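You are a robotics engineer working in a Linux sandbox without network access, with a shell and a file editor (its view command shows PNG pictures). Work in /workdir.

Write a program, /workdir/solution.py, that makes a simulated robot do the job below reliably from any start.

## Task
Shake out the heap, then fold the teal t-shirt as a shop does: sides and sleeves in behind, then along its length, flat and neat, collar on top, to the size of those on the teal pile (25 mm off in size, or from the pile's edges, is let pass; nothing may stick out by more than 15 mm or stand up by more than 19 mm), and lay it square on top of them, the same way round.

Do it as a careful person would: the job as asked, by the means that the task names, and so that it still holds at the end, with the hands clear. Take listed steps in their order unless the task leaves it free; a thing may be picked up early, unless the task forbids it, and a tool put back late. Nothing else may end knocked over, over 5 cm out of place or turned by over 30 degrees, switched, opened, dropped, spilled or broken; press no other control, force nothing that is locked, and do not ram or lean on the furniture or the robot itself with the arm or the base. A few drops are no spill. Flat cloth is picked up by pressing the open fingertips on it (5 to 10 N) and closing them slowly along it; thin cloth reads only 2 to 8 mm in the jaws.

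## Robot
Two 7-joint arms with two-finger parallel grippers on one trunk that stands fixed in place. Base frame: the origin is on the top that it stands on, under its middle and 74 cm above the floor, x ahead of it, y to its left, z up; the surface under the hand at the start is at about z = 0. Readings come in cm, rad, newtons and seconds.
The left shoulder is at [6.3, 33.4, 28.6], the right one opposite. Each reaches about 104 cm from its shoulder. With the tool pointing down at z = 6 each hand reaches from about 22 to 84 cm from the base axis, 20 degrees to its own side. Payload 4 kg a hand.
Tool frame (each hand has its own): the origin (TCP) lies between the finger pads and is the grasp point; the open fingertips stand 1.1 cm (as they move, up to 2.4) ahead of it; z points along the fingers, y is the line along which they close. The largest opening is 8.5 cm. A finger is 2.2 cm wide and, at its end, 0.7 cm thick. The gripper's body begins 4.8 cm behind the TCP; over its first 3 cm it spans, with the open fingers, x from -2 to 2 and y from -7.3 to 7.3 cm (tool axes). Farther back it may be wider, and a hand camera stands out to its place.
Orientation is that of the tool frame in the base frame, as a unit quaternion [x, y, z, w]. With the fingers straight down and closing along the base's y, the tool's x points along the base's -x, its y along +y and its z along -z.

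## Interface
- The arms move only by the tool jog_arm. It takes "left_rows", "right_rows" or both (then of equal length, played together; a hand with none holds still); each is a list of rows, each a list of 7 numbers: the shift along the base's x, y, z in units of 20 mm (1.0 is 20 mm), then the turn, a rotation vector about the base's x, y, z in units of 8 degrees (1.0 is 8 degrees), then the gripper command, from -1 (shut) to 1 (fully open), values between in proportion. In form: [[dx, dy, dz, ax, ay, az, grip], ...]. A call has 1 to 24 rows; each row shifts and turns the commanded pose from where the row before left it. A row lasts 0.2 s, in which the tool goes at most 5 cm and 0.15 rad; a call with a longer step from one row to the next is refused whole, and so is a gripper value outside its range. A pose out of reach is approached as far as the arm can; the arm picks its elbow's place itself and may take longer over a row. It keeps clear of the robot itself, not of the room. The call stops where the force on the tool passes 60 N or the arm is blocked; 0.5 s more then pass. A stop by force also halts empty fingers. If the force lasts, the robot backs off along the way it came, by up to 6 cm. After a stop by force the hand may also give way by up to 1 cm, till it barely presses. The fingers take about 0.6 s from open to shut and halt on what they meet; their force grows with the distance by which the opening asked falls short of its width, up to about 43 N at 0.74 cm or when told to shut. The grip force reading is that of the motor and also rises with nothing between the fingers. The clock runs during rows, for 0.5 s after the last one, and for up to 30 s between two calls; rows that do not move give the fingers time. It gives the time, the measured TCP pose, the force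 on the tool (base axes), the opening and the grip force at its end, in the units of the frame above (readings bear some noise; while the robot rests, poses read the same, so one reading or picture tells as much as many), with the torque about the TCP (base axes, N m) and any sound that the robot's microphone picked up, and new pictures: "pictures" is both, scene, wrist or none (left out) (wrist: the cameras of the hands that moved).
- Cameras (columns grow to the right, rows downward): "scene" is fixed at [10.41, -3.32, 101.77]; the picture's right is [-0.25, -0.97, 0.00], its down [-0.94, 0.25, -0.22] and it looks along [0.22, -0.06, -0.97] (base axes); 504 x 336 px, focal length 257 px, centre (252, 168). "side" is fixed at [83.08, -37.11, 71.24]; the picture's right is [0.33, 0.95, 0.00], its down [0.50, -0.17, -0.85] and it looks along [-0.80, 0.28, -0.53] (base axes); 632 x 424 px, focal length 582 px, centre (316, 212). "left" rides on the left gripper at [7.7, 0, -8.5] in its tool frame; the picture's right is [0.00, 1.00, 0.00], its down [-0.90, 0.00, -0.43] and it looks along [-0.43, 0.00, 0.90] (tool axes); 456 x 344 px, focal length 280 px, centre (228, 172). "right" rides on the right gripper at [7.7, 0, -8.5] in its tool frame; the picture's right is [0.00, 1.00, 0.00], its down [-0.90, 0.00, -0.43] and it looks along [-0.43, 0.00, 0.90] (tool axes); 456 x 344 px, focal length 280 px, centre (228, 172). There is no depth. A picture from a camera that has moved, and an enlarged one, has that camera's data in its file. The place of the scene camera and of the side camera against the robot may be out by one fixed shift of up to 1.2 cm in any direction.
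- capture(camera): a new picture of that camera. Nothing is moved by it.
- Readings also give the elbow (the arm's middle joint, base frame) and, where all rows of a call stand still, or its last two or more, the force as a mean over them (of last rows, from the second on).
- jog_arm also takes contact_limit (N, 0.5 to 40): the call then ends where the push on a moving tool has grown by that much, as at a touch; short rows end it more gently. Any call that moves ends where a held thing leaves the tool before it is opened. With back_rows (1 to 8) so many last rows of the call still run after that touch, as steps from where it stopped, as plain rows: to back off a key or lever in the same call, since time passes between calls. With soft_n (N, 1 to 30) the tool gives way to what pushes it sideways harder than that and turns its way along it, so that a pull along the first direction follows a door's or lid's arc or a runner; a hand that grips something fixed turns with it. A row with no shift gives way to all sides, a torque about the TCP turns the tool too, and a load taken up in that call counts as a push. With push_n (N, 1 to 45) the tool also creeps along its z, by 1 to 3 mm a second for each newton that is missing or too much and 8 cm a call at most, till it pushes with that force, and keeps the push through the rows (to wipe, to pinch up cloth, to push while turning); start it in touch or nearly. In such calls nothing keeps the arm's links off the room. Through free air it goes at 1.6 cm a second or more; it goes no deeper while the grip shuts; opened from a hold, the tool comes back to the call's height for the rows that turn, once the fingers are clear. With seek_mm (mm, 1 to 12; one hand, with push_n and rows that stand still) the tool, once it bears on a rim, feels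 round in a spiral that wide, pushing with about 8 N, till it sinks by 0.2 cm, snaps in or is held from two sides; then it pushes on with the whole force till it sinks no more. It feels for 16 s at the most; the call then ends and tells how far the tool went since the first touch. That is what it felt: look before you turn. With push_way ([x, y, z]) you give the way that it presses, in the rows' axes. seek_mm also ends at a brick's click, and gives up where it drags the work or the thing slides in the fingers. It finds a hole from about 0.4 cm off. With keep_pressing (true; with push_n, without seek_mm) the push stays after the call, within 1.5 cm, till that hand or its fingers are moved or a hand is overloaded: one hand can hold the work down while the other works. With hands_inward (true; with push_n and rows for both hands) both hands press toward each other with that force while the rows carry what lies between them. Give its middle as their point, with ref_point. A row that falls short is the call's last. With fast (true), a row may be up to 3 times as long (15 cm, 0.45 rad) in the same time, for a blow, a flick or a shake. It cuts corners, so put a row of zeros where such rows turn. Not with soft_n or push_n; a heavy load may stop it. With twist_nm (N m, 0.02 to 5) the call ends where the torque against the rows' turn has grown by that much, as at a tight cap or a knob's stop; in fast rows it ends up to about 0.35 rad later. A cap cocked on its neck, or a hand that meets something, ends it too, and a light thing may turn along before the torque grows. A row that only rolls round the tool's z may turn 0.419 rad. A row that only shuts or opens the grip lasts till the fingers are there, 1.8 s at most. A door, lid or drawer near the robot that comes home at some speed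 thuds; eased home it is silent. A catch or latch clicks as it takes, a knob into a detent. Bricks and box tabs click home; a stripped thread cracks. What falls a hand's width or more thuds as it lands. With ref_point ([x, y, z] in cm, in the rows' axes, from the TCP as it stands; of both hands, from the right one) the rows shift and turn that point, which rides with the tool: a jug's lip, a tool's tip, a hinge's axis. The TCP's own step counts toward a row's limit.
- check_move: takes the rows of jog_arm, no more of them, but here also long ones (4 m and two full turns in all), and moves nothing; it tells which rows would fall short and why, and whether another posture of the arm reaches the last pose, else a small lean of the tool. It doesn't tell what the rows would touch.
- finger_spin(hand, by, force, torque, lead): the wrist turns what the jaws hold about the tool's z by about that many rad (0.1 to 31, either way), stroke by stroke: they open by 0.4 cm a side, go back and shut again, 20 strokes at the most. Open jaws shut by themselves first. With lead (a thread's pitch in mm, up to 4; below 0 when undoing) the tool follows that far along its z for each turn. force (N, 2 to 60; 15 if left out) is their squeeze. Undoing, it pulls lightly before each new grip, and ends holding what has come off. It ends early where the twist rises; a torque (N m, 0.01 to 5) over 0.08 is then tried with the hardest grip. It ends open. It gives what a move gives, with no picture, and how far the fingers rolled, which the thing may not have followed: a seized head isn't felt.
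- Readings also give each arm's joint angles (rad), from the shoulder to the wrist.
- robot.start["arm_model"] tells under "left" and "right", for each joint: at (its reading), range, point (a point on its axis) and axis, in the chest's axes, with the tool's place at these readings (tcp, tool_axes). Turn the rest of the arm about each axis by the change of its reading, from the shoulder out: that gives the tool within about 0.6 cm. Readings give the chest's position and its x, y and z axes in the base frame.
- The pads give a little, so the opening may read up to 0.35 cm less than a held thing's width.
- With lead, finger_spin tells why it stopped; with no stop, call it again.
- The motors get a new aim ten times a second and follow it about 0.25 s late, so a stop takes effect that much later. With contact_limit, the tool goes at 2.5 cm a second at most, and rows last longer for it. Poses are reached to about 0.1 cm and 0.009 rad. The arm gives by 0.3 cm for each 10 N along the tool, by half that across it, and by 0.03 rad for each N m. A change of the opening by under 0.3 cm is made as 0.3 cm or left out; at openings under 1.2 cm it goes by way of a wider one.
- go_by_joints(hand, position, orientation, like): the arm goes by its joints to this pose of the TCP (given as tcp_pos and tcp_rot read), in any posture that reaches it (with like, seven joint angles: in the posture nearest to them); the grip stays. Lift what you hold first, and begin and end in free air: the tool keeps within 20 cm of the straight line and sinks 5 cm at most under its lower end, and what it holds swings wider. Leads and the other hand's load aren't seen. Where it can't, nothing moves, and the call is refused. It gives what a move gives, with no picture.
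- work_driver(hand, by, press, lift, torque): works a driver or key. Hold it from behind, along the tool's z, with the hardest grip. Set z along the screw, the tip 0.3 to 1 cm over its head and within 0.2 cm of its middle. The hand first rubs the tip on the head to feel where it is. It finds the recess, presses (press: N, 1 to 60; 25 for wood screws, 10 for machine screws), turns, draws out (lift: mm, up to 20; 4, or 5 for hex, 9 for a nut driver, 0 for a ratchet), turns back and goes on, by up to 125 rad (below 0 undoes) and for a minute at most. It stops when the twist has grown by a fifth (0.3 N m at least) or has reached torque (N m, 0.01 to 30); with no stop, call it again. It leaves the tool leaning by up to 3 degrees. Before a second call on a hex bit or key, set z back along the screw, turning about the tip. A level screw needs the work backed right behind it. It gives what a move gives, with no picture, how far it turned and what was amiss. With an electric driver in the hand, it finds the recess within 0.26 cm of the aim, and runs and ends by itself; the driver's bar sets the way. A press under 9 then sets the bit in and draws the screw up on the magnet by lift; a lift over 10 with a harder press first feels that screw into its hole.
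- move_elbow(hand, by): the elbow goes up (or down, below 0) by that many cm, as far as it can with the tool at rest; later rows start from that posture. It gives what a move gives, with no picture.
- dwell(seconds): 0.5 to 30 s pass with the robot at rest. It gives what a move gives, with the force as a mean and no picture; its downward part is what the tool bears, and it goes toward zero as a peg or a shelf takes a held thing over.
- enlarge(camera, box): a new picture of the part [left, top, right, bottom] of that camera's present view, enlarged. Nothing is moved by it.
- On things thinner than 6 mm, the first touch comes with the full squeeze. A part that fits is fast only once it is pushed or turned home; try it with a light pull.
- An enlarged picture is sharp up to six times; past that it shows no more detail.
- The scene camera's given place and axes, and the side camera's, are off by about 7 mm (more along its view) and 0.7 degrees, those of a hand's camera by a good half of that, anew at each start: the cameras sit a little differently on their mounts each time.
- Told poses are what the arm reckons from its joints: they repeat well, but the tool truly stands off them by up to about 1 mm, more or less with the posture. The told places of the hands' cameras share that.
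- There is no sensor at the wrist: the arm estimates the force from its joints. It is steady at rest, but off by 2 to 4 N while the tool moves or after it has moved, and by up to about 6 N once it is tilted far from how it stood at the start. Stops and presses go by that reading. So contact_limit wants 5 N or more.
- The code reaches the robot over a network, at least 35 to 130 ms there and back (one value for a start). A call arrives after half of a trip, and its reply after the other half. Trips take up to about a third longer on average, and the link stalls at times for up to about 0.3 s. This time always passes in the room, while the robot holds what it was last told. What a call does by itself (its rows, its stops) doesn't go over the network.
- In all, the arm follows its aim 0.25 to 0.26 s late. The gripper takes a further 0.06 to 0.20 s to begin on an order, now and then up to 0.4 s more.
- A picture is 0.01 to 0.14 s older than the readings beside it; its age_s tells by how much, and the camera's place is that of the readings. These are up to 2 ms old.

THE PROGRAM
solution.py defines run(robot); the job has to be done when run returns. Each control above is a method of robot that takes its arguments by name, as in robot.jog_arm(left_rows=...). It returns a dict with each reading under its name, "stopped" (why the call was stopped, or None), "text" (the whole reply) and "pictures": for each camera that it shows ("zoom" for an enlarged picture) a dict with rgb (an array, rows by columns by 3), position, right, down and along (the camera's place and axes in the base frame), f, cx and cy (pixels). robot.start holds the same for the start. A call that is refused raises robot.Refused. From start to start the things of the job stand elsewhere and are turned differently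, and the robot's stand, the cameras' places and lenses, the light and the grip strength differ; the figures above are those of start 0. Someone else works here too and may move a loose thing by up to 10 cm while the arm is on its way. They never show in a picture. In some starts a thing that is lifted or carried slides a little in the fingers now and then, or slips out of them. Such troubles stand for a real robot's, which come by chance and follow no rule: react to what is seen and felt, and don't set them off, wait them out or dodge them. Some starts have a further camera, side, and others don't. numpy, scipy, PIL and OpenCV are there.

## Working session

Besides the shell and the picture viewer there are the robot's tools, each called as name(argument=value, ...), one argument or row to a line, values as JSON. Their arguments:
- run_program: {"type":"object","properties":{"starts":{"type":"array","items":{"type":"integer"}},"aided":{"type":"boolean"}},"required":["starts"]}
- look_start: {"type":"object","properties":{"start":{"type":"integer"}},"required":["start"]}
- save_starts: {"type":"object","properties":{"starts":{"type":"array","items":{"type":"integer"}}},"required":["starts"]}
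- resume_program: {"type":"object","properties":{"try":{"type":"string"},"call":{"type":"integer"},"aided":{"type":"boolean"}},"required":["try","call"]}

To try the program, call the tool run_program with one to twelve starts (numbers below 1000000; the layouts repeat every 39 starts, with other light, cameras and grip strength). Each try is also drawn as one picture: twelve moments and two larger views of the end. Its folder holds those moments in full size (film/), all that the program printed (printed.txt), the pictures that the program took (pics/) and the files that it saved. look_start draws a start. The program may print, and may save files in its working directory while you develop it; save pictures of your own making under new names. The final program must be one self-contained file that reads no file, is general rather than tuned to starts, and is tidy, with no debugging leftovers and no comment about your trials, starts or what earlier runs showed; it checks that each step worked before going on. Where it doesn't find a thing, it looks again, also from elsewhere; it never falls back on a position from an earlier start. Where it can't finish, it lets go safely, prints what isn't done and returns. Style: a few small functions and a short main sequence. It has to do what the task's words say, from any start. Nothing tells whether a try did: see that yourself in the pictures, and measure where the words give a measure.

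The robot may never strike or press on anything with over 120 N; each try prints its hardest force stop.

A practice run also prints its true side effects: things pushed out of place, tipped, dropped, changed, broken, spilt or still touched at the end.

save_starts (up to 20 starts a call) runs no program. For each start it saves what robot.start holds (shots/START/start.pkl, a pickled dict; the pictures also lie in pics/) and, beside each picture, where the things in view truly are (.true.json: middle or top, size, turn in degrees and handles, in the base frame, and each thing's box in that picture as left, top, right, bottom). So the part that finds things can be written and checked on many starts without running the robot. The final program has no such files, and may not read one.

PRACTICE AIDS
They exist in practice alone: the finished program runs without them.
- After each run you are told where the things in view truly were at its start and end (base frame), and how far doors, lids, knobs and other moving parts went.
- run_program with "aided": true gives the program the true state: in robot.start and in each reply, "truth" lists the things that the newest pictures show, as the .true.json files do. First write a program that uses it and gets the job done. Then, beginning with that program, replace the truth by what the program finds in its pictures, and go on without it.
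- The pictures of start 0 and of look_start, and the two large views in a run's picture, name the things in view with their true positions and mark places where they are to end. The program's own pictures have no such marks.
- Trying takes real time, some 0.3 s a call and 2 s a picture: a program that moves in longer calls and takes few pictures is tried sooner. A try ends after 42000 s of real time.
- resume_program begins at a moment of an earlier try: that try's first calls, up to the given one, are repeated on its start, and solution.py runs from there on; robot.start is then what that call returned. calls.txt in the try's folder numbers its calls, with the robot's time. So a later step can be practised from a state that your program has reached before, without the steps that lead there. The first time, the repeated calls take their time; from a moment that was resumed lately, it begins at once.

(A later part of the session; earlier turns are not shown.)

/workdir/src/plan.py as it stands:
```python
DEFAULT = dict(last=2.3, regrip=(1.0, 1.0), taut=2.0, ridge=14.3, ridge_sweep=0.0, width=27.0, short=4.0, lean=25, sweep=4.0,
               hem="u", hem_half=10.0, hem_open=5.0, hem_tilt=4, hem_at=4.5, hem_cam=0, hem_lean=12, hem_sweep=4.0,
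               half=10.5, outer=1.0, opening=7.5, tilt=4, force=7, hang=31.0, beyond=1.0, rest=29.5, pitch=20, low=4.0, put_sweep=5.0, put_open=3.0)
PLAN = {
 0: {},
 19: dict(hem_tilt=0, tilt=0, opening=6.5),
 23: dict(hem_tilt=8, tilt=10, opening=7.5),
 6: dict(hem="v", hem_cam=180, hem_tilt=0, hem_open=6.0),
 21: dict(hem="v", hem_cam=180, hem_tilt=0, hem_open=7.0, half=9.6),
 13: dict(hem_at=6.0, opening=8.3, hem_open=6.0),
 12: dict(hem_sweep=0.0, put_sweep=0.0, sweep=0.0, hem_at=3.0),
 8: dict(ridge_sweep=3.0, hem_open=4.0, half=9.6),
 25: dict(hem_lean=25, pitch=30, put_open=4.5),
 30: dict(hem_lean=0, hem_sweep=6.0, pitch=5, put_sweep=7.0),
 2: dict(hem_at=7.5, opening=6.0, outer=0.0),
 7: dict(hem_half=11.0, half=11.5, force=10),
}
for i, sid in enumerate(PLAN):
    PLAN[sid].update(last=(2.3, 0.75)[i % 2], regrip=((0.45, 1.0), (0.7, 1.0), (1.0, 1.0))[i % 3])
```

View /workdir/start0/pics/000_side.png

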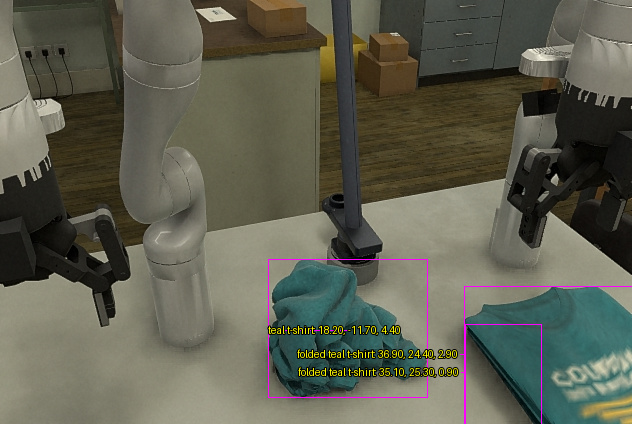

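```bash
cd /workdir; grep PIC runs/015_start7/log.txt | cut -c1-60; python tools/rp.py view/a.png 4 0.9 raw 15 7 'fold_far|side_|drawn|fold_length|hem_|clamp|lifted|over_|put_|end'
```

```text
4 PIC find_pile-look_left [[30.4, -3.1, 0.4], [19.9, -6.0, 0
9 PIC find_pile-look_left [[30.4, -3.1, 0.4], [19.9, -6.0, 0
12 PIC lift_heap-overview_right [[30.4, -3.1, 0.4], [19.9, -
16 PIC lift_heap-find_tip_right [[30.4, -3.1, 0.4], [19.9, -
26 PIC catch_lowest_left [[39.6, -5.8, 23.6], [47.9, -6.3, 4
28 PIC catch_lowest_left [[39.6, -5.8, 23.6], [47.9, -6.3, 4
37 PIC lay_diagonal-look_right [[26.0, 9.2, 13.9], [44.3, -1
53 PIC draw_over_edge-overview_right [[15.2, 10.2, 2.3], [54
69 PIC draw_over_edge-overview_right [[59.4, 7.7, 0.2], [16.
84 PIC draw_over_edge-overview_right [[21.7, 7.4, 0.8], [52.
90 PIC side_side [[22.5, 7.7, 0.8], [39.0, 5.1, 2.5], [25.9,
95 PIC fold_far_side-overview_right [[22.5, 7.7, 0.8], [36.0
104 PIC drawn_scene [[34.5, 25.7, 31.7], [48.1, 25.1, 32.8],
105 PIC drawn_side [[34.4, 25.7, 31.7], [48.1, 25.1, 32.8], 
107 PIC fold_length_left [[32.9, -2.5, 20.7], [46.1, -3.1, 2
109 PIC hem_side [[32.7, -13.7, 3.6], [46.0, -16.7, 5.2], [3
114 PIC fold_length-look_left [[32.0, -18.7, 1.5], [44.6, -2
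120 PIC clamp_side [[30.8, -20.0, 3.4], [45.6, -22.1, 2.4], 
122 PIC lifted_scene [[42.3, -4.6, 31.6], [55.2, 1.5, 31.7],
123 PIC lifted_side [[42.3, -4.6, 31.6], [55.1, 1.5, 31.7], 
125 PIC over_side [[65.6, 26.2, 39.9], [65.1, 39.6, 39.0], [
127 PIC put_side [[35.8, 23.5, 8.7], [33.7, 36.6, 9.3], [47.
132 PIC end0_left [[31.0, 23.7, 5.8], [30.2, 35.2, 7.3], [47
134 PIC end1_left [[31.0, 23.7, 5.8], [30.2, 35.2, 7.3], [47
135 PIC end_side [[31.0, 23.7, 5.8], [30.2, 35.2, 7.3], [47.
138 PIC endlow_right [[31.0, 23.7, 5.8], [30.2, 35.2, 7.3], 
```

View /workdir/view/a.png

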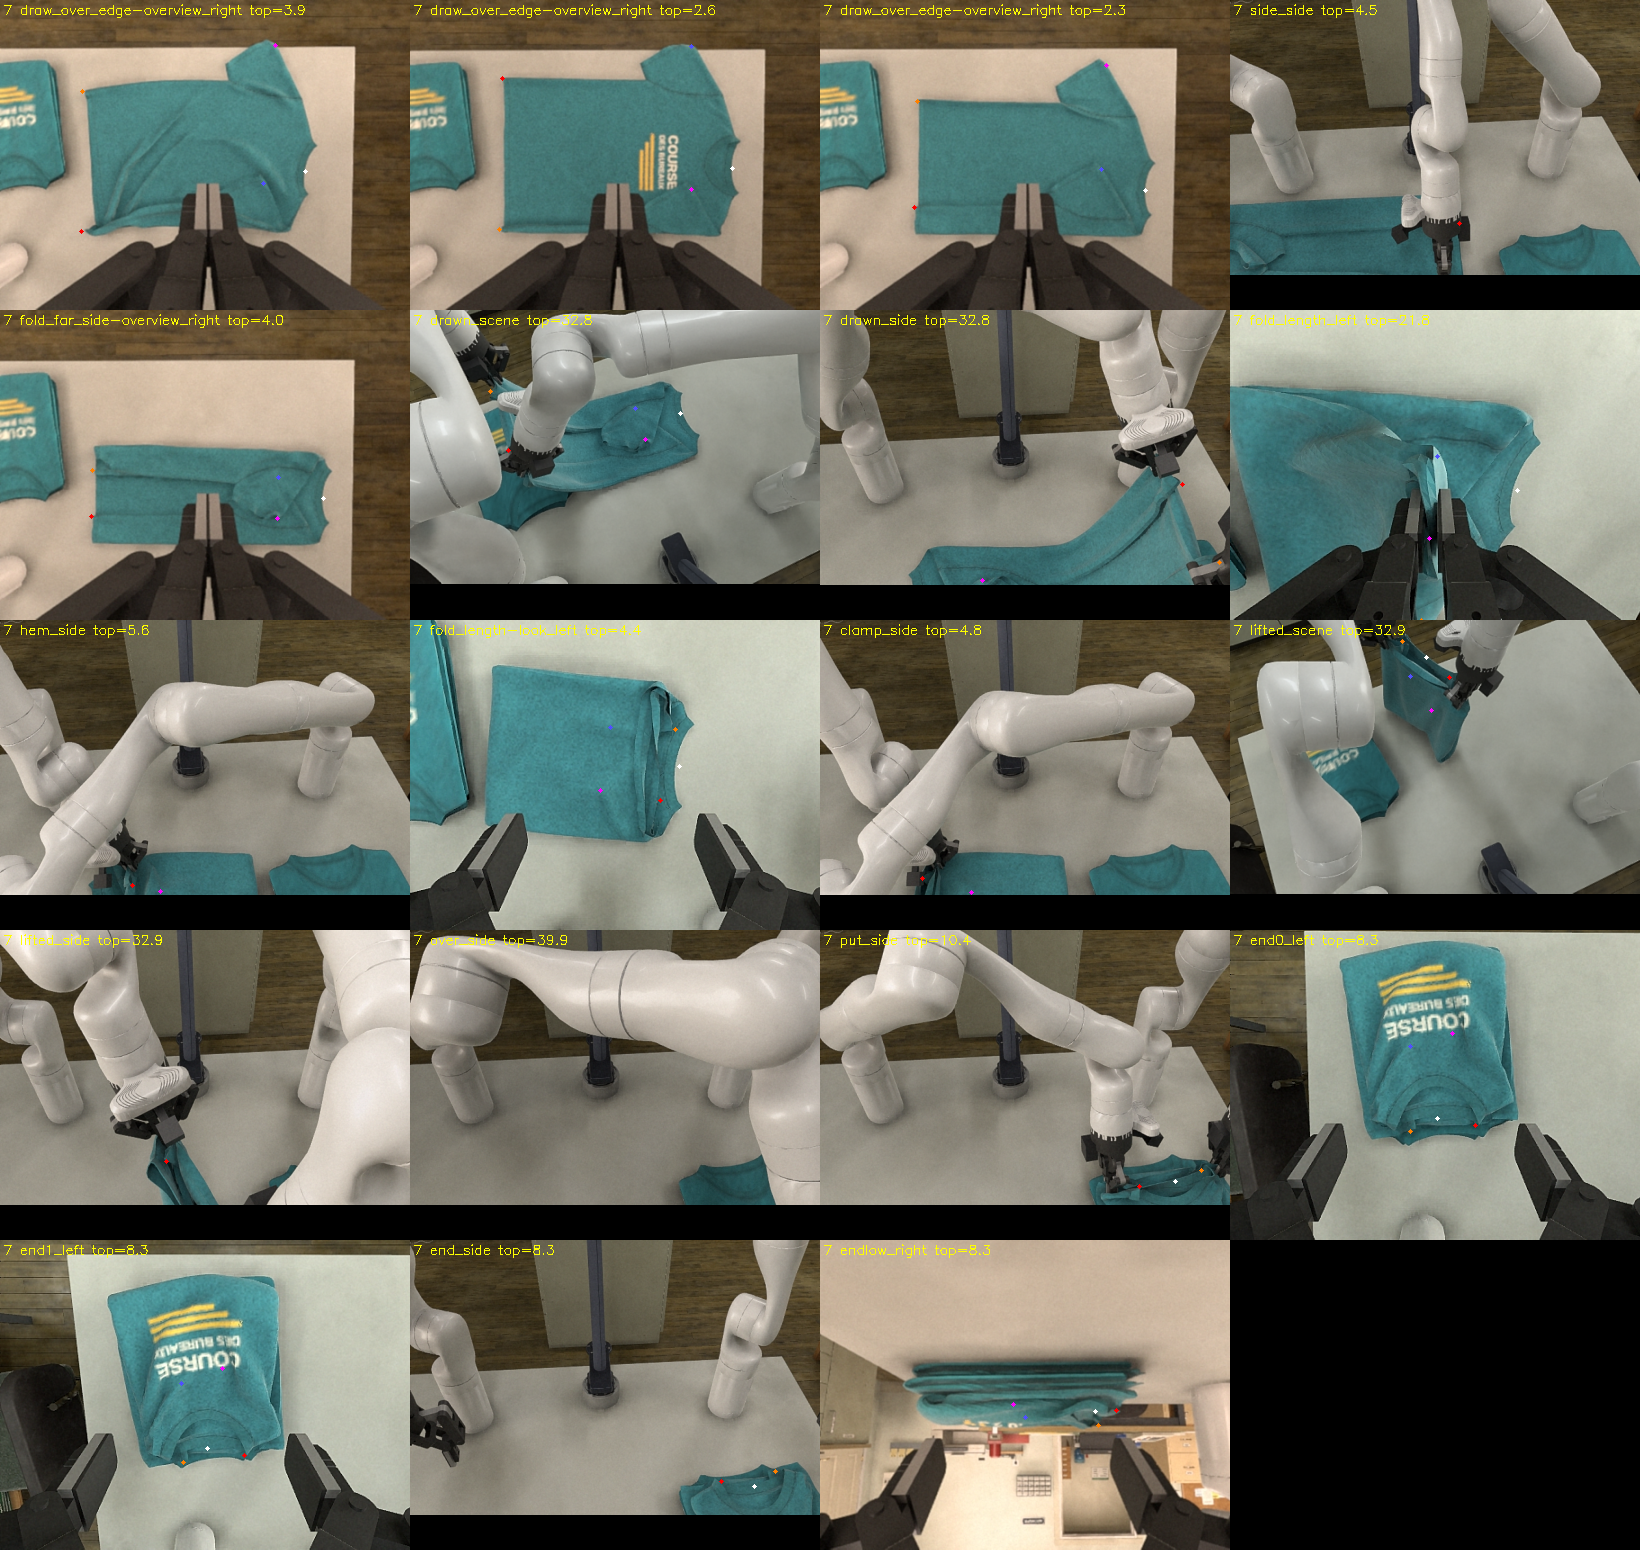

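```bash
cd /workdir; ls old old/*; ls runs | cut -d_ -f1 | sort | uniq -c; grep -n '^def \|"""' old/src8/main.py; grep -n '^def \|"""' old/src12/main.py
```

```text
old:
src12
src8

old/src12:
arms.py
base.py
core.py
dev.py
e1.py
e2.py
e3.py
e4.py
ident.py
main.py
plan.py
plan_kin.py
st.py

old/src8:
arms.py
base.py
core.py
dev.py
e1.py
e2.py
e3.py
e4.py
ident.py
main.py
plan.py
st.py
      1 002
      1 004
      3 005
     12 006
     12 007
     12 008
     12 009
      1 010
      1 011
     12 012
      1 013
     12 014
     12 015
5:def find_pile(arms):
6:    """The pile's rectangle and the height of its top, from two views of its print."""
21:def see_shirt(pic, pile, z=0.5):
28:def overview(arms, pile):
36:def find_tip(arms, pile, hand, middle):
37:    """A place just inside the end of cloth that sticks out farthest from the heap, and the way that it points."""
47:def facing(hand, p, heading):
48:    """Of heading and its opposite, the one that puts the camera on the side away from the arm's base."""
55:def lift_heap(arms, pile):
75:def catch_lowest(arms):
76:    """Take the hanging cloth's lowest tip with the right hand; gives the hanging length."""
91:def lay_diagonal(arms, pile, length):
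106:def along_y(left, right, rise=0.0):
107:    """Legs for two hands that hold a line of the shirt across the robot."""
114:def spread(arms, pile, plan):
129:def fold_sides(arms, pile, plan):
157:def abreast(middle, z, heading, half, camera=0, pitch=0, lean=0):
158:    """A leg for two hands side by side across heading."""
168:def fold_length(arms, pile, plan):
226:def do_job(robot):
5:def find_pile(arms):
6:    """The pile's rectangle, the height of its top and the table's far end."""
23:def see_shirt(pic, pile, z=0.5):
30:def overview(arms, pile):
38:def find_tip(arms, pile, hand, middle):
39:    """A place just inside the end of cloth that sticks out farthest from the heap, and the way that it points."""
49:def facing(hand, p, heading):
50:    """Of heading and its opposite, the one that puts the camera on the side away from the arm's base."""
57:def lift_heap(arms, pile):
77:def catch_lowest(arms):
78:    """Take the hanging cloth's lowest tip with the right hand; gives the hanging length."""
93:def lay_diagonal(arms, pile, length):
108:def along_y(left, right, rise=0.0):
109:    """Legs for two hands that hold a line of the shirt across the robot."""
116:def spread(arms, pile, plan):
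131:def fold_sides(arms, pile, plan):
159:def abreast(middle, z, heading, half, splay=(0, 0), lean=0):
160:    """A leg for two hands side by side across heading, their wrists leant apart."""
169:def take_shoulders(arms, plan):
189:def lay_on_pile(arms, pile, at, heading):
212:def let_go(arms, pile):
232:def pat_down(arms, pile, gap=1.3):
233:    """Pat the folds along both sides and the far end with the open fingertips."""
247:def do_job(robot):
```

```bash
cd /workdir; sed -n 150,245p old/src8/main.py; echo ------; sed -n 155,262p old/src12/main.py; cat old/src8/plan.py old/src12/plan.py
```

```text
    fold = x + 17.7 - (HALF_HEM - half) - 0.7
    arms.move(both(fold + 1, V.width), both(fold + 10, V.width - 6), both(fold + V.width - 5, 8, 0.6 * V.lean), both(fold + V.width - 2.2, 3.6, V.lean), step=3)
    peek("folded")
    arms.release(HANDS, {hand: np.array([4.0, 0, 0.5]) for hand in HANDS}, 2.5)
    return overview(arms, pile)


def abreast(middle, z, heading, half, camera=0, pitch=0, lean=0):
    """A leg for two hands side by side across heading."""
    rot = Rotation.from_rotvec(np.radians(pitch) * way(heading - 90)) * tool(-UP, way(heading + camera))
    leg = {}
    for hand in HANDS:
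        p = at_height(middle, z) + SIDE[hand] * half * way(heading + 90)
        splay = Rotation.from_rotvec(np.radians(22 if camera and hand == "right" else 0) * way(heading))
        leg[hand] = (p, aim(hand, p, splay * rot, lean) if lean else splay * rot)
    return leg


def fold_length(arms, pile, plan):
    box = box_round(plan)
    heading = -90 + (box.heading + 180) % 180 - 90
    neck, _, score = plan.fit(COLLAR, heading + np.arange(-9, 10, 3))
    u, v = way(heading), way(heading + 90)
    origin = box.middle + u * ((neck - box.middle) @ u)
    sides = {d: [plan.edge(origin + d * u, s * v) for s in (1, -1)] for d in (8, 14, 20, 28, 37, 50, 62)}
    note("strip", neck=neck + 2.2 * u, score=score, off=(neck - origin) @ v, box=box, widths=[np.linalg.norm(a - b) for a, b in sides.values()],
         mids=[((a + b) / 2 - origin) @ v for a, b in sides.values()])
    e, m, top, length = way(pile.heading), pile.middle, pile.top, 37.2
    half = V.half or np.linalg.norm(np.subtract(*sides[8])) / 2 - 1.5
    if V.kind == "V":
        at = np.mean(sides[8], 0) + (V.u0 - 8) * u
        arms.pinch(abreast(at, 3, heading, half, V.cam, V.pitch), V.opening, 0.8)
        mid = np.array([max(at[0], 42), at[1] - 8, 0])
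        hang = LENGTH - V.u0
        arms.move(abreast(at + 8 * u, 22, heading, half, V.cam, V.pitch, 20), abreast(mid, 48, 0.6 * heading, half, V.cam, V.pitch / 2, 32),
                  abreast(mid + [2, 4, 0], hang + 9, 0.15 * heading, half, V.cam))
        peek("up")
        fold, rest = length / 2, length - V.u0
        hem = fold - (LENGTH - length - 2)

        def over(x, z):
            return abreast(m + x * e, top + z, pile.heading, half, V.cam)

        arms.move(over(hem + 1, hang + 4), step=3)
        peek("over")
        arms.move(over(hem + 2, hang), over(hem + 12, hang - 7), over(fold + 3, rest + 3), step=3)
        peek("hem")
        arms.move(*[over(fold - r * np.cos(np.radians(t)), 3.2 + r * np.sin(np.radians(t)))
                    for t, r in ((75, rest - 2), (55, rest - 3), (35, rest - 2.5), (15, rest - 0.5), (1, rest))], step=3)
        sweep = {hand: SIDE[hand] * 3.5 * way(pile.heading + 90) for hand in HANDS} if not V.half else None
        if V.cam:
            sweep = {hand: -4 * e for hand in HANDS}
    else:
        at = np.mean(sides[37], 0) + (length + 0.5 - 37) * u
        arms.pinch(abreast(at, 3, heading, half, V.cam), V.opening, 0.8)
        arms.move(abreast(at - 5 * u, 20, heading, half, V.cam, 0, 32), abreast([42, pile.collar_y - 20], 44, heading / 2, half, V.cam, 0, 32))
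        peek("up")

        def over(x, z):
            return abreast(m + x * e, top + z, pile.heading, half, V.cam)

        arms.move(over(-length / 2 + 1.5, length + 3.5), step=3)
        peek("over")
        arms.move(over(-length / 2 + 2.5, length), over(-length / 2 + 12, length - 7), over(length / 2 - 4, 8), over(length / 2 - 2, 4), step=3)
        sweep = {hand: 4 * e for hand in HANDS} if V.cam else None
    peek("put")
    places = {hand: arms.pos(hand) for hand in HANDS}
    if V.spread:
        rows = [[0] * 6 + [grip] for grip in [-1, -1, *np.arange(-0.8, grip_for(V.opening + 1.5), 0.2)]]
        arms.jog({hand: rows for hand in HANDS}, may_stop=True, push_n=V.spread, push_way=[0, 0, -1])
        arms.release(HANDS, None, V.opening + 1.5)
    else:
        arms.release(HANDS, sweep, 2.5 if sweep else 4)
    return places


def do_job(robot):
    arms = Arms(robot)
    arms.go("right", [45, -50, 45], 0)
    arms.go("left", [44, 12, 48], -20)
    pile = find_pile(arms)
    note("pile", pile=pile)
    lift_heap(arms, pile)
    length = catch_lowest(arms)
    note("caught", length=length)
    plan = lay_diagonal(arms, pile, length)
    plan = spread(arms, pile, plan)
    plan = fold_sides(arms, pile, plan)
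    places = fold_length(arms, pile, plan)
    after(arms, pile, places)
------
    arms.release(HANDS, {hand: np.array([4.0, 0, 0.5]) for hand in HANDS}, 2.5)
    return overview(arms, pile)


def abreast(middle, z, heading, half, splay=(0, 0), lean=0):
    """A leg for two hands side by side across heading, their wrists leant apart."""
    leg = {}
    for hand, camera, tilt in zip(HANDS, V.cams, splay):
        p = at_height(middle, z) + SIDE[hand] * half * way(heading + 90)
        rot = Rotation.from_rotvec(np.radians(-SIDE[hand] * tilt) * way(heading)) * tool(-UP, way(heading + camera))
        leg[hand] = (p, aim(hand, p, rot, lean) if lean else rot)
    return leg


def take_shoulders(arms, plan):
    box = box_round(plan)
    heading = -90 + (box.heading + 180) % 180 - 90
    neck, _, score = plan.fit(COLLAR, heading + np.arange(-9, 10, 3))
    u, v = way(heading), way(heading + 90)
    origin = box.middle + u * ((neck - box.middle) @ u)
    sides = {d: [plan.edge(origin + d * u, s * v) for s in (1, -1)] for d in (8, 14, 20, 28, 37, 50, 62)}
    note("strip", neck=neck + 2.2 * u, score=score, off=(neck - origin) @ v, box=box, widths=[np.linalg.norm(a - b) for a, b in sides.values()],
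         mids=[((a + b) / 2 - origin) @ v for a, b in sides.values()])
    at = np.mean(sides[14], 0) + (V.u0 - 14) * u
    grips = abreast(at, 3, heading, V.half, V.pinch_splay)
    if V.seq:
        arms.pinch({"right": grips["right"]}, V.opening, 0.6)
        arms.move({"right": abreast(at, 5, heading, V.half, (0, 25))["right"]})
        arms.pinch({"left": grips["left"]}, V.opening, 0.6)
    else:
        arms.pinch(grips, V.opening, 0.6)
    return at, heading


def lay_on_pile(arms, pile, at, heading):
    e, m, top, length, half, u = way(pile.heading), pile.middle, pile.top, 37.2, V.half - V.slack, way(heading)
    mid = np.array([54, max(at[1] - 4, pile.collar_y - 10), 0])
    hang = LENGTH - V.u0 - V.gather
    arms.move(abreast(at + 2 * u + [6, 0, 0], 18, heading, half, V.splay), abreast(mid, 46, 0.75 * heading, half, V.splay),
              abreast(mid + [0, 8, 0], hang + 9, 0.45 * heading, half, V.splay))
    peek("up")
    fold, rest = length / 2, length - V.u0 - V.gather
    hem = fold - (LENGTH - length - 2) + V.hem

    def over(x, z):
        return abreast(m + x * e, top + z, pile.heading, half, V.splay)

    arms.move(over(hem + 1, hang + 4), step=3)
    peek("over", ("side",))
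    arms.move(over(hem + 2, hang), over(hem + 12, hang - 7), over(fold + 3, rest + 3), step=3)
    peek("hem", ("side",))
    arms.move(*[over(fold - r * np.cos(np.radians(t)), V.low + r * np.sin(np.radians(t)))
                for t, r in ((75, rest - 2), (55, rest - 3), (35, rest - 2.5), (15, rest - 0.5), (1, rest))], step=3)
    peek("put", ("side",))
    let_go(arms, pile)


def let_go(arms, pile):
    e = way(pile.heading)
    away = {hand: (-e if camera == 90 else SIDE[hand] * way(pile.heading + 90) if camera % 180 == 0 else unit(SIDE[hand] * way(pile.heading + 90) - e))
            for hand, camera in zip(HANDS, V.cams)}
    if V.release == "spread":
        arms.move({hand: (at_height(arms.pos(hand), pile.top + 2.4 + V.press),) for hand in HANDS}, step=1)
        openings = np.arange(1.5, V.opening + 1.1, 1.0)
        before = np.r_[0.5, openings[:-1]]
        arms.jog({hand: [[*(away[hand] * (b - a) / 4 + UP * (tip_ahead(b) - tip_ahead(a)) / 2), 0, 0, 0, grip_for(b)] for a, b in zip(before, openings)]
                  for hand in HANDS}, may_stop=True)
        peek("spread", ("side",))
        arms.move({hand: (arms.pos(hand) + 8 * UP,) for hand in HANDS}, step=2)
    else:
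        sweep = 4 * (V.release == "sweep")
        arms.set_grip(HANDS, grip_for(2.5 if sweep else 4.5))
        arms.move({hand: (arms.pos(hand) + sweep * away[hand],) for hand in HANDS},
                  {hand: (arms.pos(hand) + sweep * away[hand] + 10 * UP,) for hand in HANDS}, step=2)
    arms.move({hand: (arms.pos(hand) + 8 * UP + 6 * SIDE[hand] * way(90),) for hand in HANDS})


def pat_down(arms, pile, gap=1.3):
    """Pat the folds along both sides and the far end with the open fingertips."""
    e, n, z = way(pile.heading), way(pile.heading + 90), pile.top + tip_ahead(8.5) + gap
    legs = []
    spots = [(x, 12, 90) for x in (-10, -5.8, 7, 11.2)] + [(16.5, 9, 0)]
    for x, half, camera in spots:
        def both(h):
            return {hand: (at_height(pile.middle + x * e + SIDE[hand] * half * n, z + h), pile.heading + camera, 1) for hand in HANDS}
        if not legs:
            arms.move(both(14))
        legs += [both(6), both(0), both(0), both(6)]
    arms.move(*legs, step=3)
    arms.move(both(16))


def do_job(robot):
    arms = Arms(robot)
    arms.go("right", [45, -50, 45], 0)
    arms.go("left", [44, 12, 48], -20)
    pile = find_pile(arms)
    note("pile", pile=pile)
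    lift_heap(arms, pile)
    length = catch_lowest(arms)
    note("caught", length=length)
    plan = lay_diagonal(arms, pile, length)
    plan = spread(arms, pile, plan)
    plan = fold_sides(arms, pile, plan)
    lay_on_pile(arms, pile, *take_shoulders(arms, plan))
    inspect(arms, pile, "end")
    pat_down(arms, pile, V.gap)
    inspect(arms, pile, "post")
DEFAULT = dict(xmax=20, width=27.5, ridge=5.0, lean=25, kind="V", half=9.5, u0=7, cam=0, pitch=0, opening=5.0, spread=0, post="pat")
PLAN = {
 0: dict(),
 8: dict(pitch=35, spread=5, post="stroke", lean=0),
 1: dict(half=8.2, u0=8.5, pitch=35, spread=5, ridge=4.0),
 13: dict(half=0, u0=6, pitch=35),
 19: dict(half=10, u0=6.5, opening=3.5, spread=5, ridge=4.0),
 7: dict(half=10, u0=5.5, cam=90, opening=6.5, lean=0),
 23: dict(half=0, u0=6.5, opening=6.5, post="stroke"),
 30: dict(half=9, u0=7.5, pitch=35, opening=4, post="stroke", ridge=4.0),
 25: dict(kind="E", xmax=25, half=8.3, cam=0),
 6: dict(kind="E", xmax=25, half=9.4, cam=90, ridge=4.0, post="stroke"),
 21: dict(kind="E", xmax=25, half=9.5, cam=0, opening=6, spread=5),
 36: dict(kind="E", xmax=25, half=10, cam=90, opening=4, lean=0),
}
DEFAULT = dict(xmax=22, width=27.5, ridge=5.0, lean=25, taut=2.0, half=7.0, u0=8.5, cams=(0, 0), seq=0, pinch_splay=(0, 0), splay=(15, 15), opening=5.0,
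               slack=0, gather=0, hem=-2, low=3.6, release="spread", press=1.0, gap=1.1)
A = dict(cams=(0, 180), seq=1)
B = dict(cams=(90, 90), pinch_splay=(14, 22), splay=(16, 22), gather=1.5)
C = dict(cams=(45, 135), seq=1, gather=1, half=7.5, u0=8)
PLAN = {
 30: dict(A),
 2: dict(A, opening=3.5, release="plain"),
 8: dict(A, half=6, u0=9.5, opening=4, splay=(20, 20)),
 13: dict(A, half=7.5, u0=7.5, opening=4, slack=0.7),
 7: dict(B),
 3: dict(B, opening=3.5, gather=1, release="sweep"),
 25: dict(B, half=6, u0=9, opening=4, gather=1),
 1: dict(B, half=8.5, u0=7.5, opening=4, gather=1, release="plain"),
 0: dict(C),
 21: dict(C, opening=4, release="plain"),
 19: dict(C, cams=(135, 45), opening=4.5),
 23: dict(A, half=8.5, u0=7.5, opening=3.5),
}
```

```bash
cd /workdir; for r in 008 009 012; do echo $r; grep PIC runs/${r}_start8/log.txt | awk '{printf "%s ", $3}'; echo; done; python tools/rp.py view/a.png 4 0.9 raw 12 all 'end0|end_left'; python tools/rp.py view/b.png 4 0.9 raw 8 all 'end0|end_left|end.*left'
```

```text
008
find_pile-look_left trouble_scene trouble_side 
009
test_job-find_pile_left test_job-find_pile_left 
012
find_pile-look_left find_pile-look_left lift_heap-overview_right lift_heap-find_tip_right lift_heap-overview_right lift_heap-find_tip_left catch_lowest_right catch_lowest_right lay_diagonal-look_left spread-overview_right dragged_scene dragged_side folded_scene folded_side fold_sides-overview_right up_scene up_side trouble_scene trouble_side 
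```

```bash
cd /workdir; for r in 008 009 012; do for d in runs/${r}_start*; do echo $d $(grep PIC $d/log.txt | awk '{print $3}' | tail -4 | tr '\n' ' ') $(grep TROUBLE $d/log.txt | cut -c1-80); done; done; python tools/rp.py view/a.png 4 0.9 raw 12 all 'end0|post0';  python tools/rp.py view/b.png 4 0.9 raw 8 all 'end|post|after'
```

```text
runs/008_start0 post0_left post1_left post_side postlow_right
runs/008_start1 lay_diagonal-look_left spread-overview_right trouble_scene trouble_side TROUBLE the left hand holds no cloth
runs/008_start13 post0_left post1_left post_side postlow_right
runs/008_start19 find_pile-look_left trouble_scene trouble_side TROUBLE the pile is not in sight
runs/008_start21 lay_diagonal-look_left spread-overview_right trouble_scene trouble_side TROUBLE the left hand holds no cloth
runs/008_start23 end_side endlow_right trouble_scene trouble_side TROUBLE stopped in row 5 (left hand): the arm was blocked; the commanded pose is
runs/008_start25 find_pile-look_left trouble_scene trouble_side TROUBLE the pile is not in sight
runs/008_start30 post0_left post1_left post_side postlow_right
runs/008_start36 folded_side fold_sides-overview_right trouble_scene trouble_side TROUBLE the left hand holds no cloth
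runs/008_start6 post0_left post1_left post_side postlow_right
runs/008_start7 post0_left post1_left post_side postlow_right
runs/008_start8 find_pile-look_left trouble_scene trouble_side TROUBLE the pile is not in sight
runs/009_start0 test_job-find_pile_left test_job-find_pile_left
runs/009_start1 test_job-find_pile_left test_job-find_pile_left
runs/009_start13 test_job-find_pile_left test_job-find_pile_left
runs/009_start19 test_job-find_pile_left test_job-find_pile_left
runs/009_start2 test_job-find_pile_left test_job-find_pile_left
runs/009_start23 test_job-find_pile_left test_job-find_pile_left
runs/009_start25 test_job-find_pile_left test_job-find_pile_left
runs/009_start3 test_job-find_pile_left test_job-find_pile_left
runs/009_start30 test_job-find_pile_left test_job-find_pile_left
runs/009_start5 test_job-find_pile_left test_job-find_pile_left
runs/009_start7 test_job-find_pile_left test_job-find_pile_left
runs/009_start8 test_job-find_pile_left test_job-find_pile_left
runs/012_start0 post0_left post1_left post_side postlow_right
runs/012_start1 post0_left post1_left post_side postlow_right
runs/012_start13 post0_left post1_left post_side postlow_right
runs/012_start19 post0_left post1_left post_side postlow_right
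runs/012_start2 post0_left post1_left post_side postlow_right
runs/012_start21 post0_left post1_left post_side postlow_right
runs/012_start23 post0_left post1_left post_side postlow_right
runs/012_start25 lay_diagonal-look_left spread-overview_right trouble_scene trouble_side TROUBLE the left hand holds no cloth
runs/012_start3 lift_heap-overview_right lift_heap-find_tip_left trouble_scene trouble_side TROUBLE stopped in row 24 (left hand): the held thing left the tool; the command
runs/012_start30 post0_left post1_left post_side postlow_right
runs/012_start7 catch_lowest_right catch_lowest_right trouble_scene trouble_side TROUBLE the right hand holds no cloth
runs/012_start8 up_scene up_side trouble_scene trouble_side TROUBLE stopped in row 6 (right hand): the held thing left the tool; the command
```

View /workdir/view/a.png

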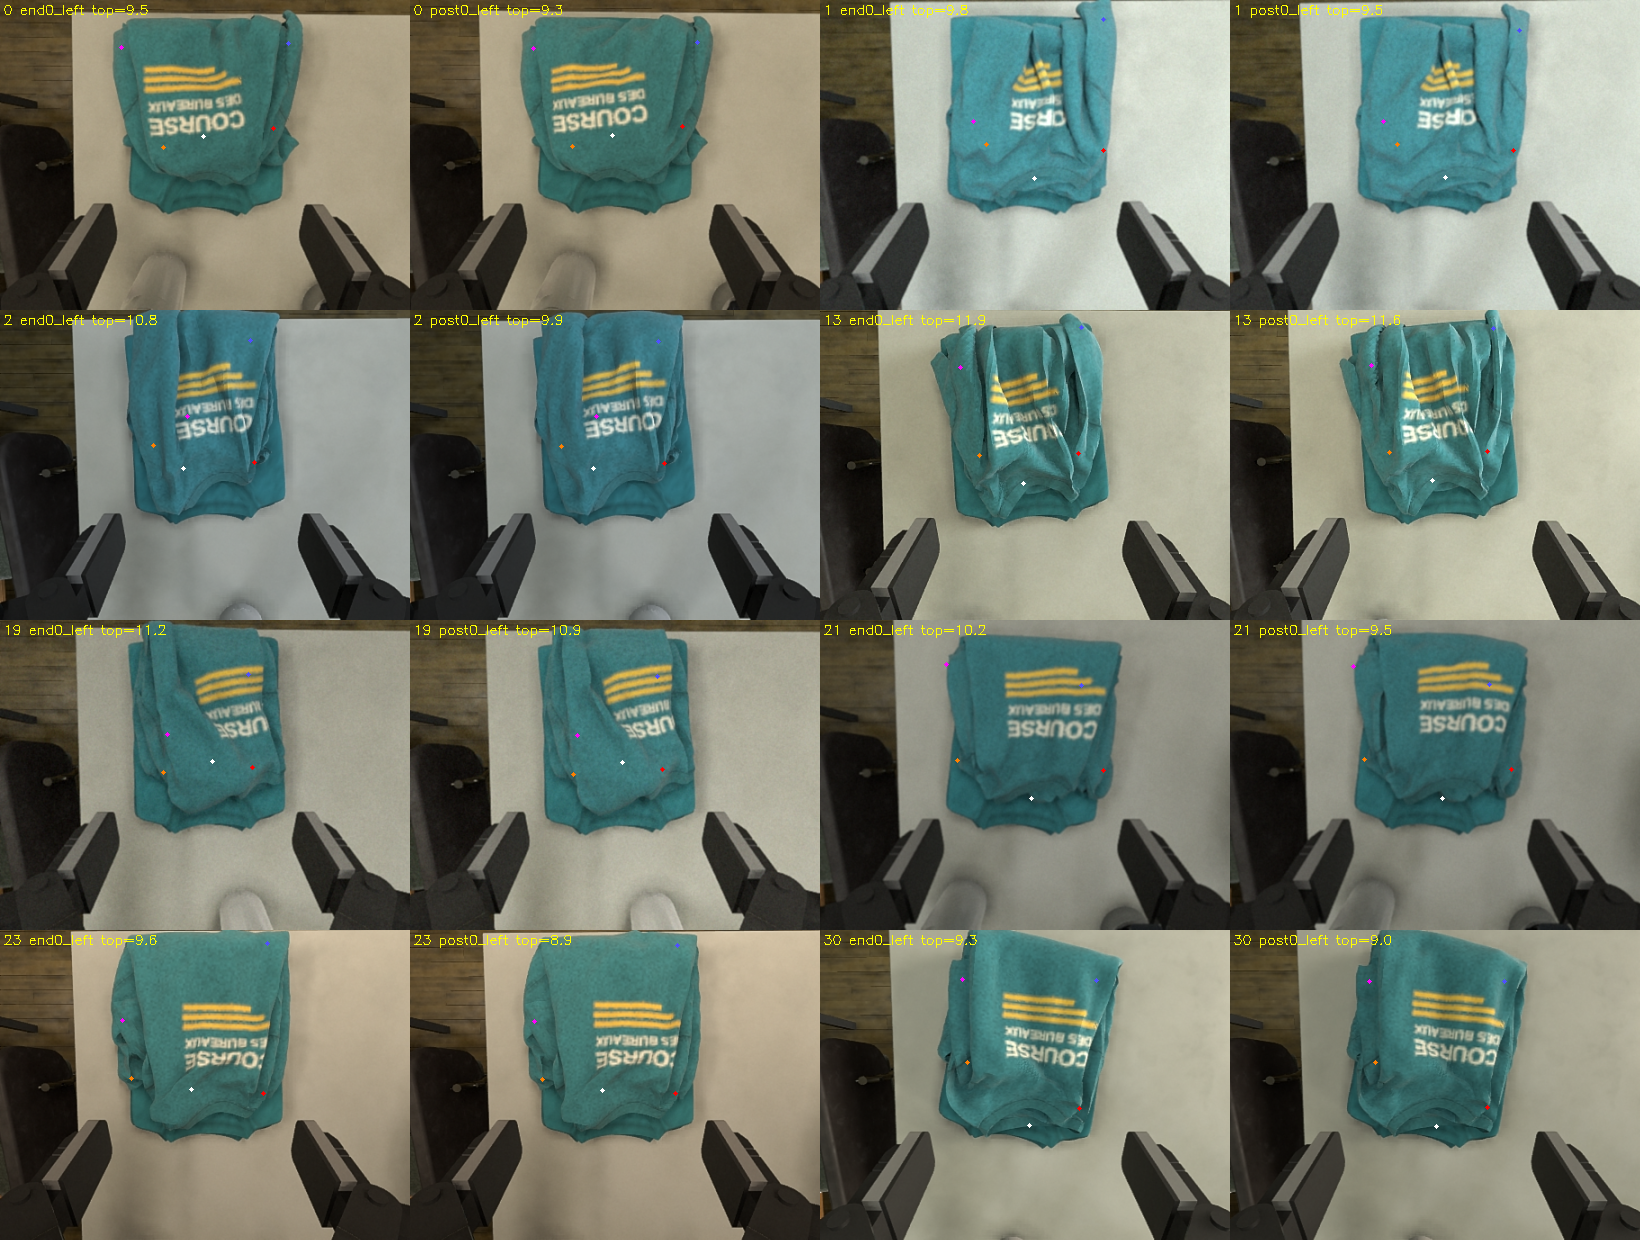

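```bash
cd /workdir; for s in 19 23 6 21; do echo == $s; grep -E 'SHORT|TROUBLE|STOP|## (strip|hem|packet|collar)' runs/015_start$s/log.txt | tail -8 | cut -c1-330; done; python tools/rp.py view/a.png 4 0.95 raw 15 all 'fold_length-look'
```

```text
== 19
## collar neck=[39.3, -12.4, 0.0] heading=76.52 score=0.68 yellow=0.0
## packet widths=[26.3, 26.5, 27.9, 28.2] mids=[-0.4, -0.4, -0.7, -1.7]
## SHORT hand=left want=[50.4, -9.1, 14.0] text=t: 292.0
## SHORT hand=left want=[49.6, -12.7, 10.5] text=t: 293.3
## SHORT hand=right want=[29.1, -7.8, 10.5] text=t: 293.3
## SHORT hand=left want=[49.6, -12.7, 3.5] text=t: 294.1
## SHORT hand=right want=[29.1, -7.8, 3.5] text=t: 294.1
TROUBLE the left hand holds no cloth
== 23
## hem ends=[66.1, 67.7]
## collar neck=[38.1, -24.0, 0.0] heading=84.2 score=0.89 yellow=0.0
## collar neck=[36.4, -26.5, 0.0] heading=78.46 score=0.89 yellow=0.0
## packet widths=[28.6, 29.2, 29.5, 29.2] mids=[0.5, 0.2, 0.0, -0.4]
## SHORT hand=right want=[27.0, -21.9, 10.3] text=t: 331.3
## SHORT hand=left want=[47.6, -26.2, 3.3] text=t: 333.5
## SHORT hand=right want=[27.0, -21.9, 3.3] text=t: 333.5
TROUBLE the left hand holds no cloth
== 6
## collar neck=[33.2, -50.3, 0.0] heading=86.48 score=0.84 yellow=0.0
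## strip widths=[28.3, 28.4, 28.1, 14.8, 28.4, 28.0] mids=[0.2, -0.2, -0.6, 5.3, -2.4, -2.4]
## hem ends=[65.6, 66.5]
## collar neck=[38.5, -30.4, 0.0] heading=114.6 score=0.68 yellow=0.0
## collar neck=[37.9, -28.7, 0.0] heading=100.0 score=0.68 yellow=0.0
## packet widths=[26.9, 32.1, 31.6, 30.6] mids=[1.3, 5.0, 5.9, 7.0]
## SHORT hand=left want=[51.0, -23.8, 3.3] text=t: 287.8
TROUBLE the left hand holds no cloth
== 21
## collar neck=[34.5, -69.3, 0.0] heading=86.91 score=0.87 yellow=56.7
## collar neck=[29.1, -70.5, 0.0] heading=85.16 score=0.9 yellow=0.0
## collar neck=[29.7, -70.2, 0.0] heading=84.94 score=0.87 yellow=0.0
## strip widths=[28.4, 28.4, 28.5, 16.4, 28.7, 28.4] mids=[-0.6, -0.8, -1.2, 3.1, -3.6, -4.5]
## hem ends=[65.4, 66.5]
## collar neck=[25.1, -29.5, 0.0] heading=72.64 score=0.61 yellow=0.0
107 fold_length/release/move t=292.4 real=5202 | [37.22, -26.83, 5.81] F[-1.3, 0.6, 0.5] w4.5/0.0 | [16.3, -20.77, 4.16] F[0.3, -1.0, 0.7] w4.5/0.1 STOP stopped in row 1 (left hand): the arm was blocked (arm near the other arm); the commanded pose is now the measured one
TROUBLE stopped in row 1 (left hand): the arm was blocked (arm near the other arm); the commanded pose is now the measured one
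```

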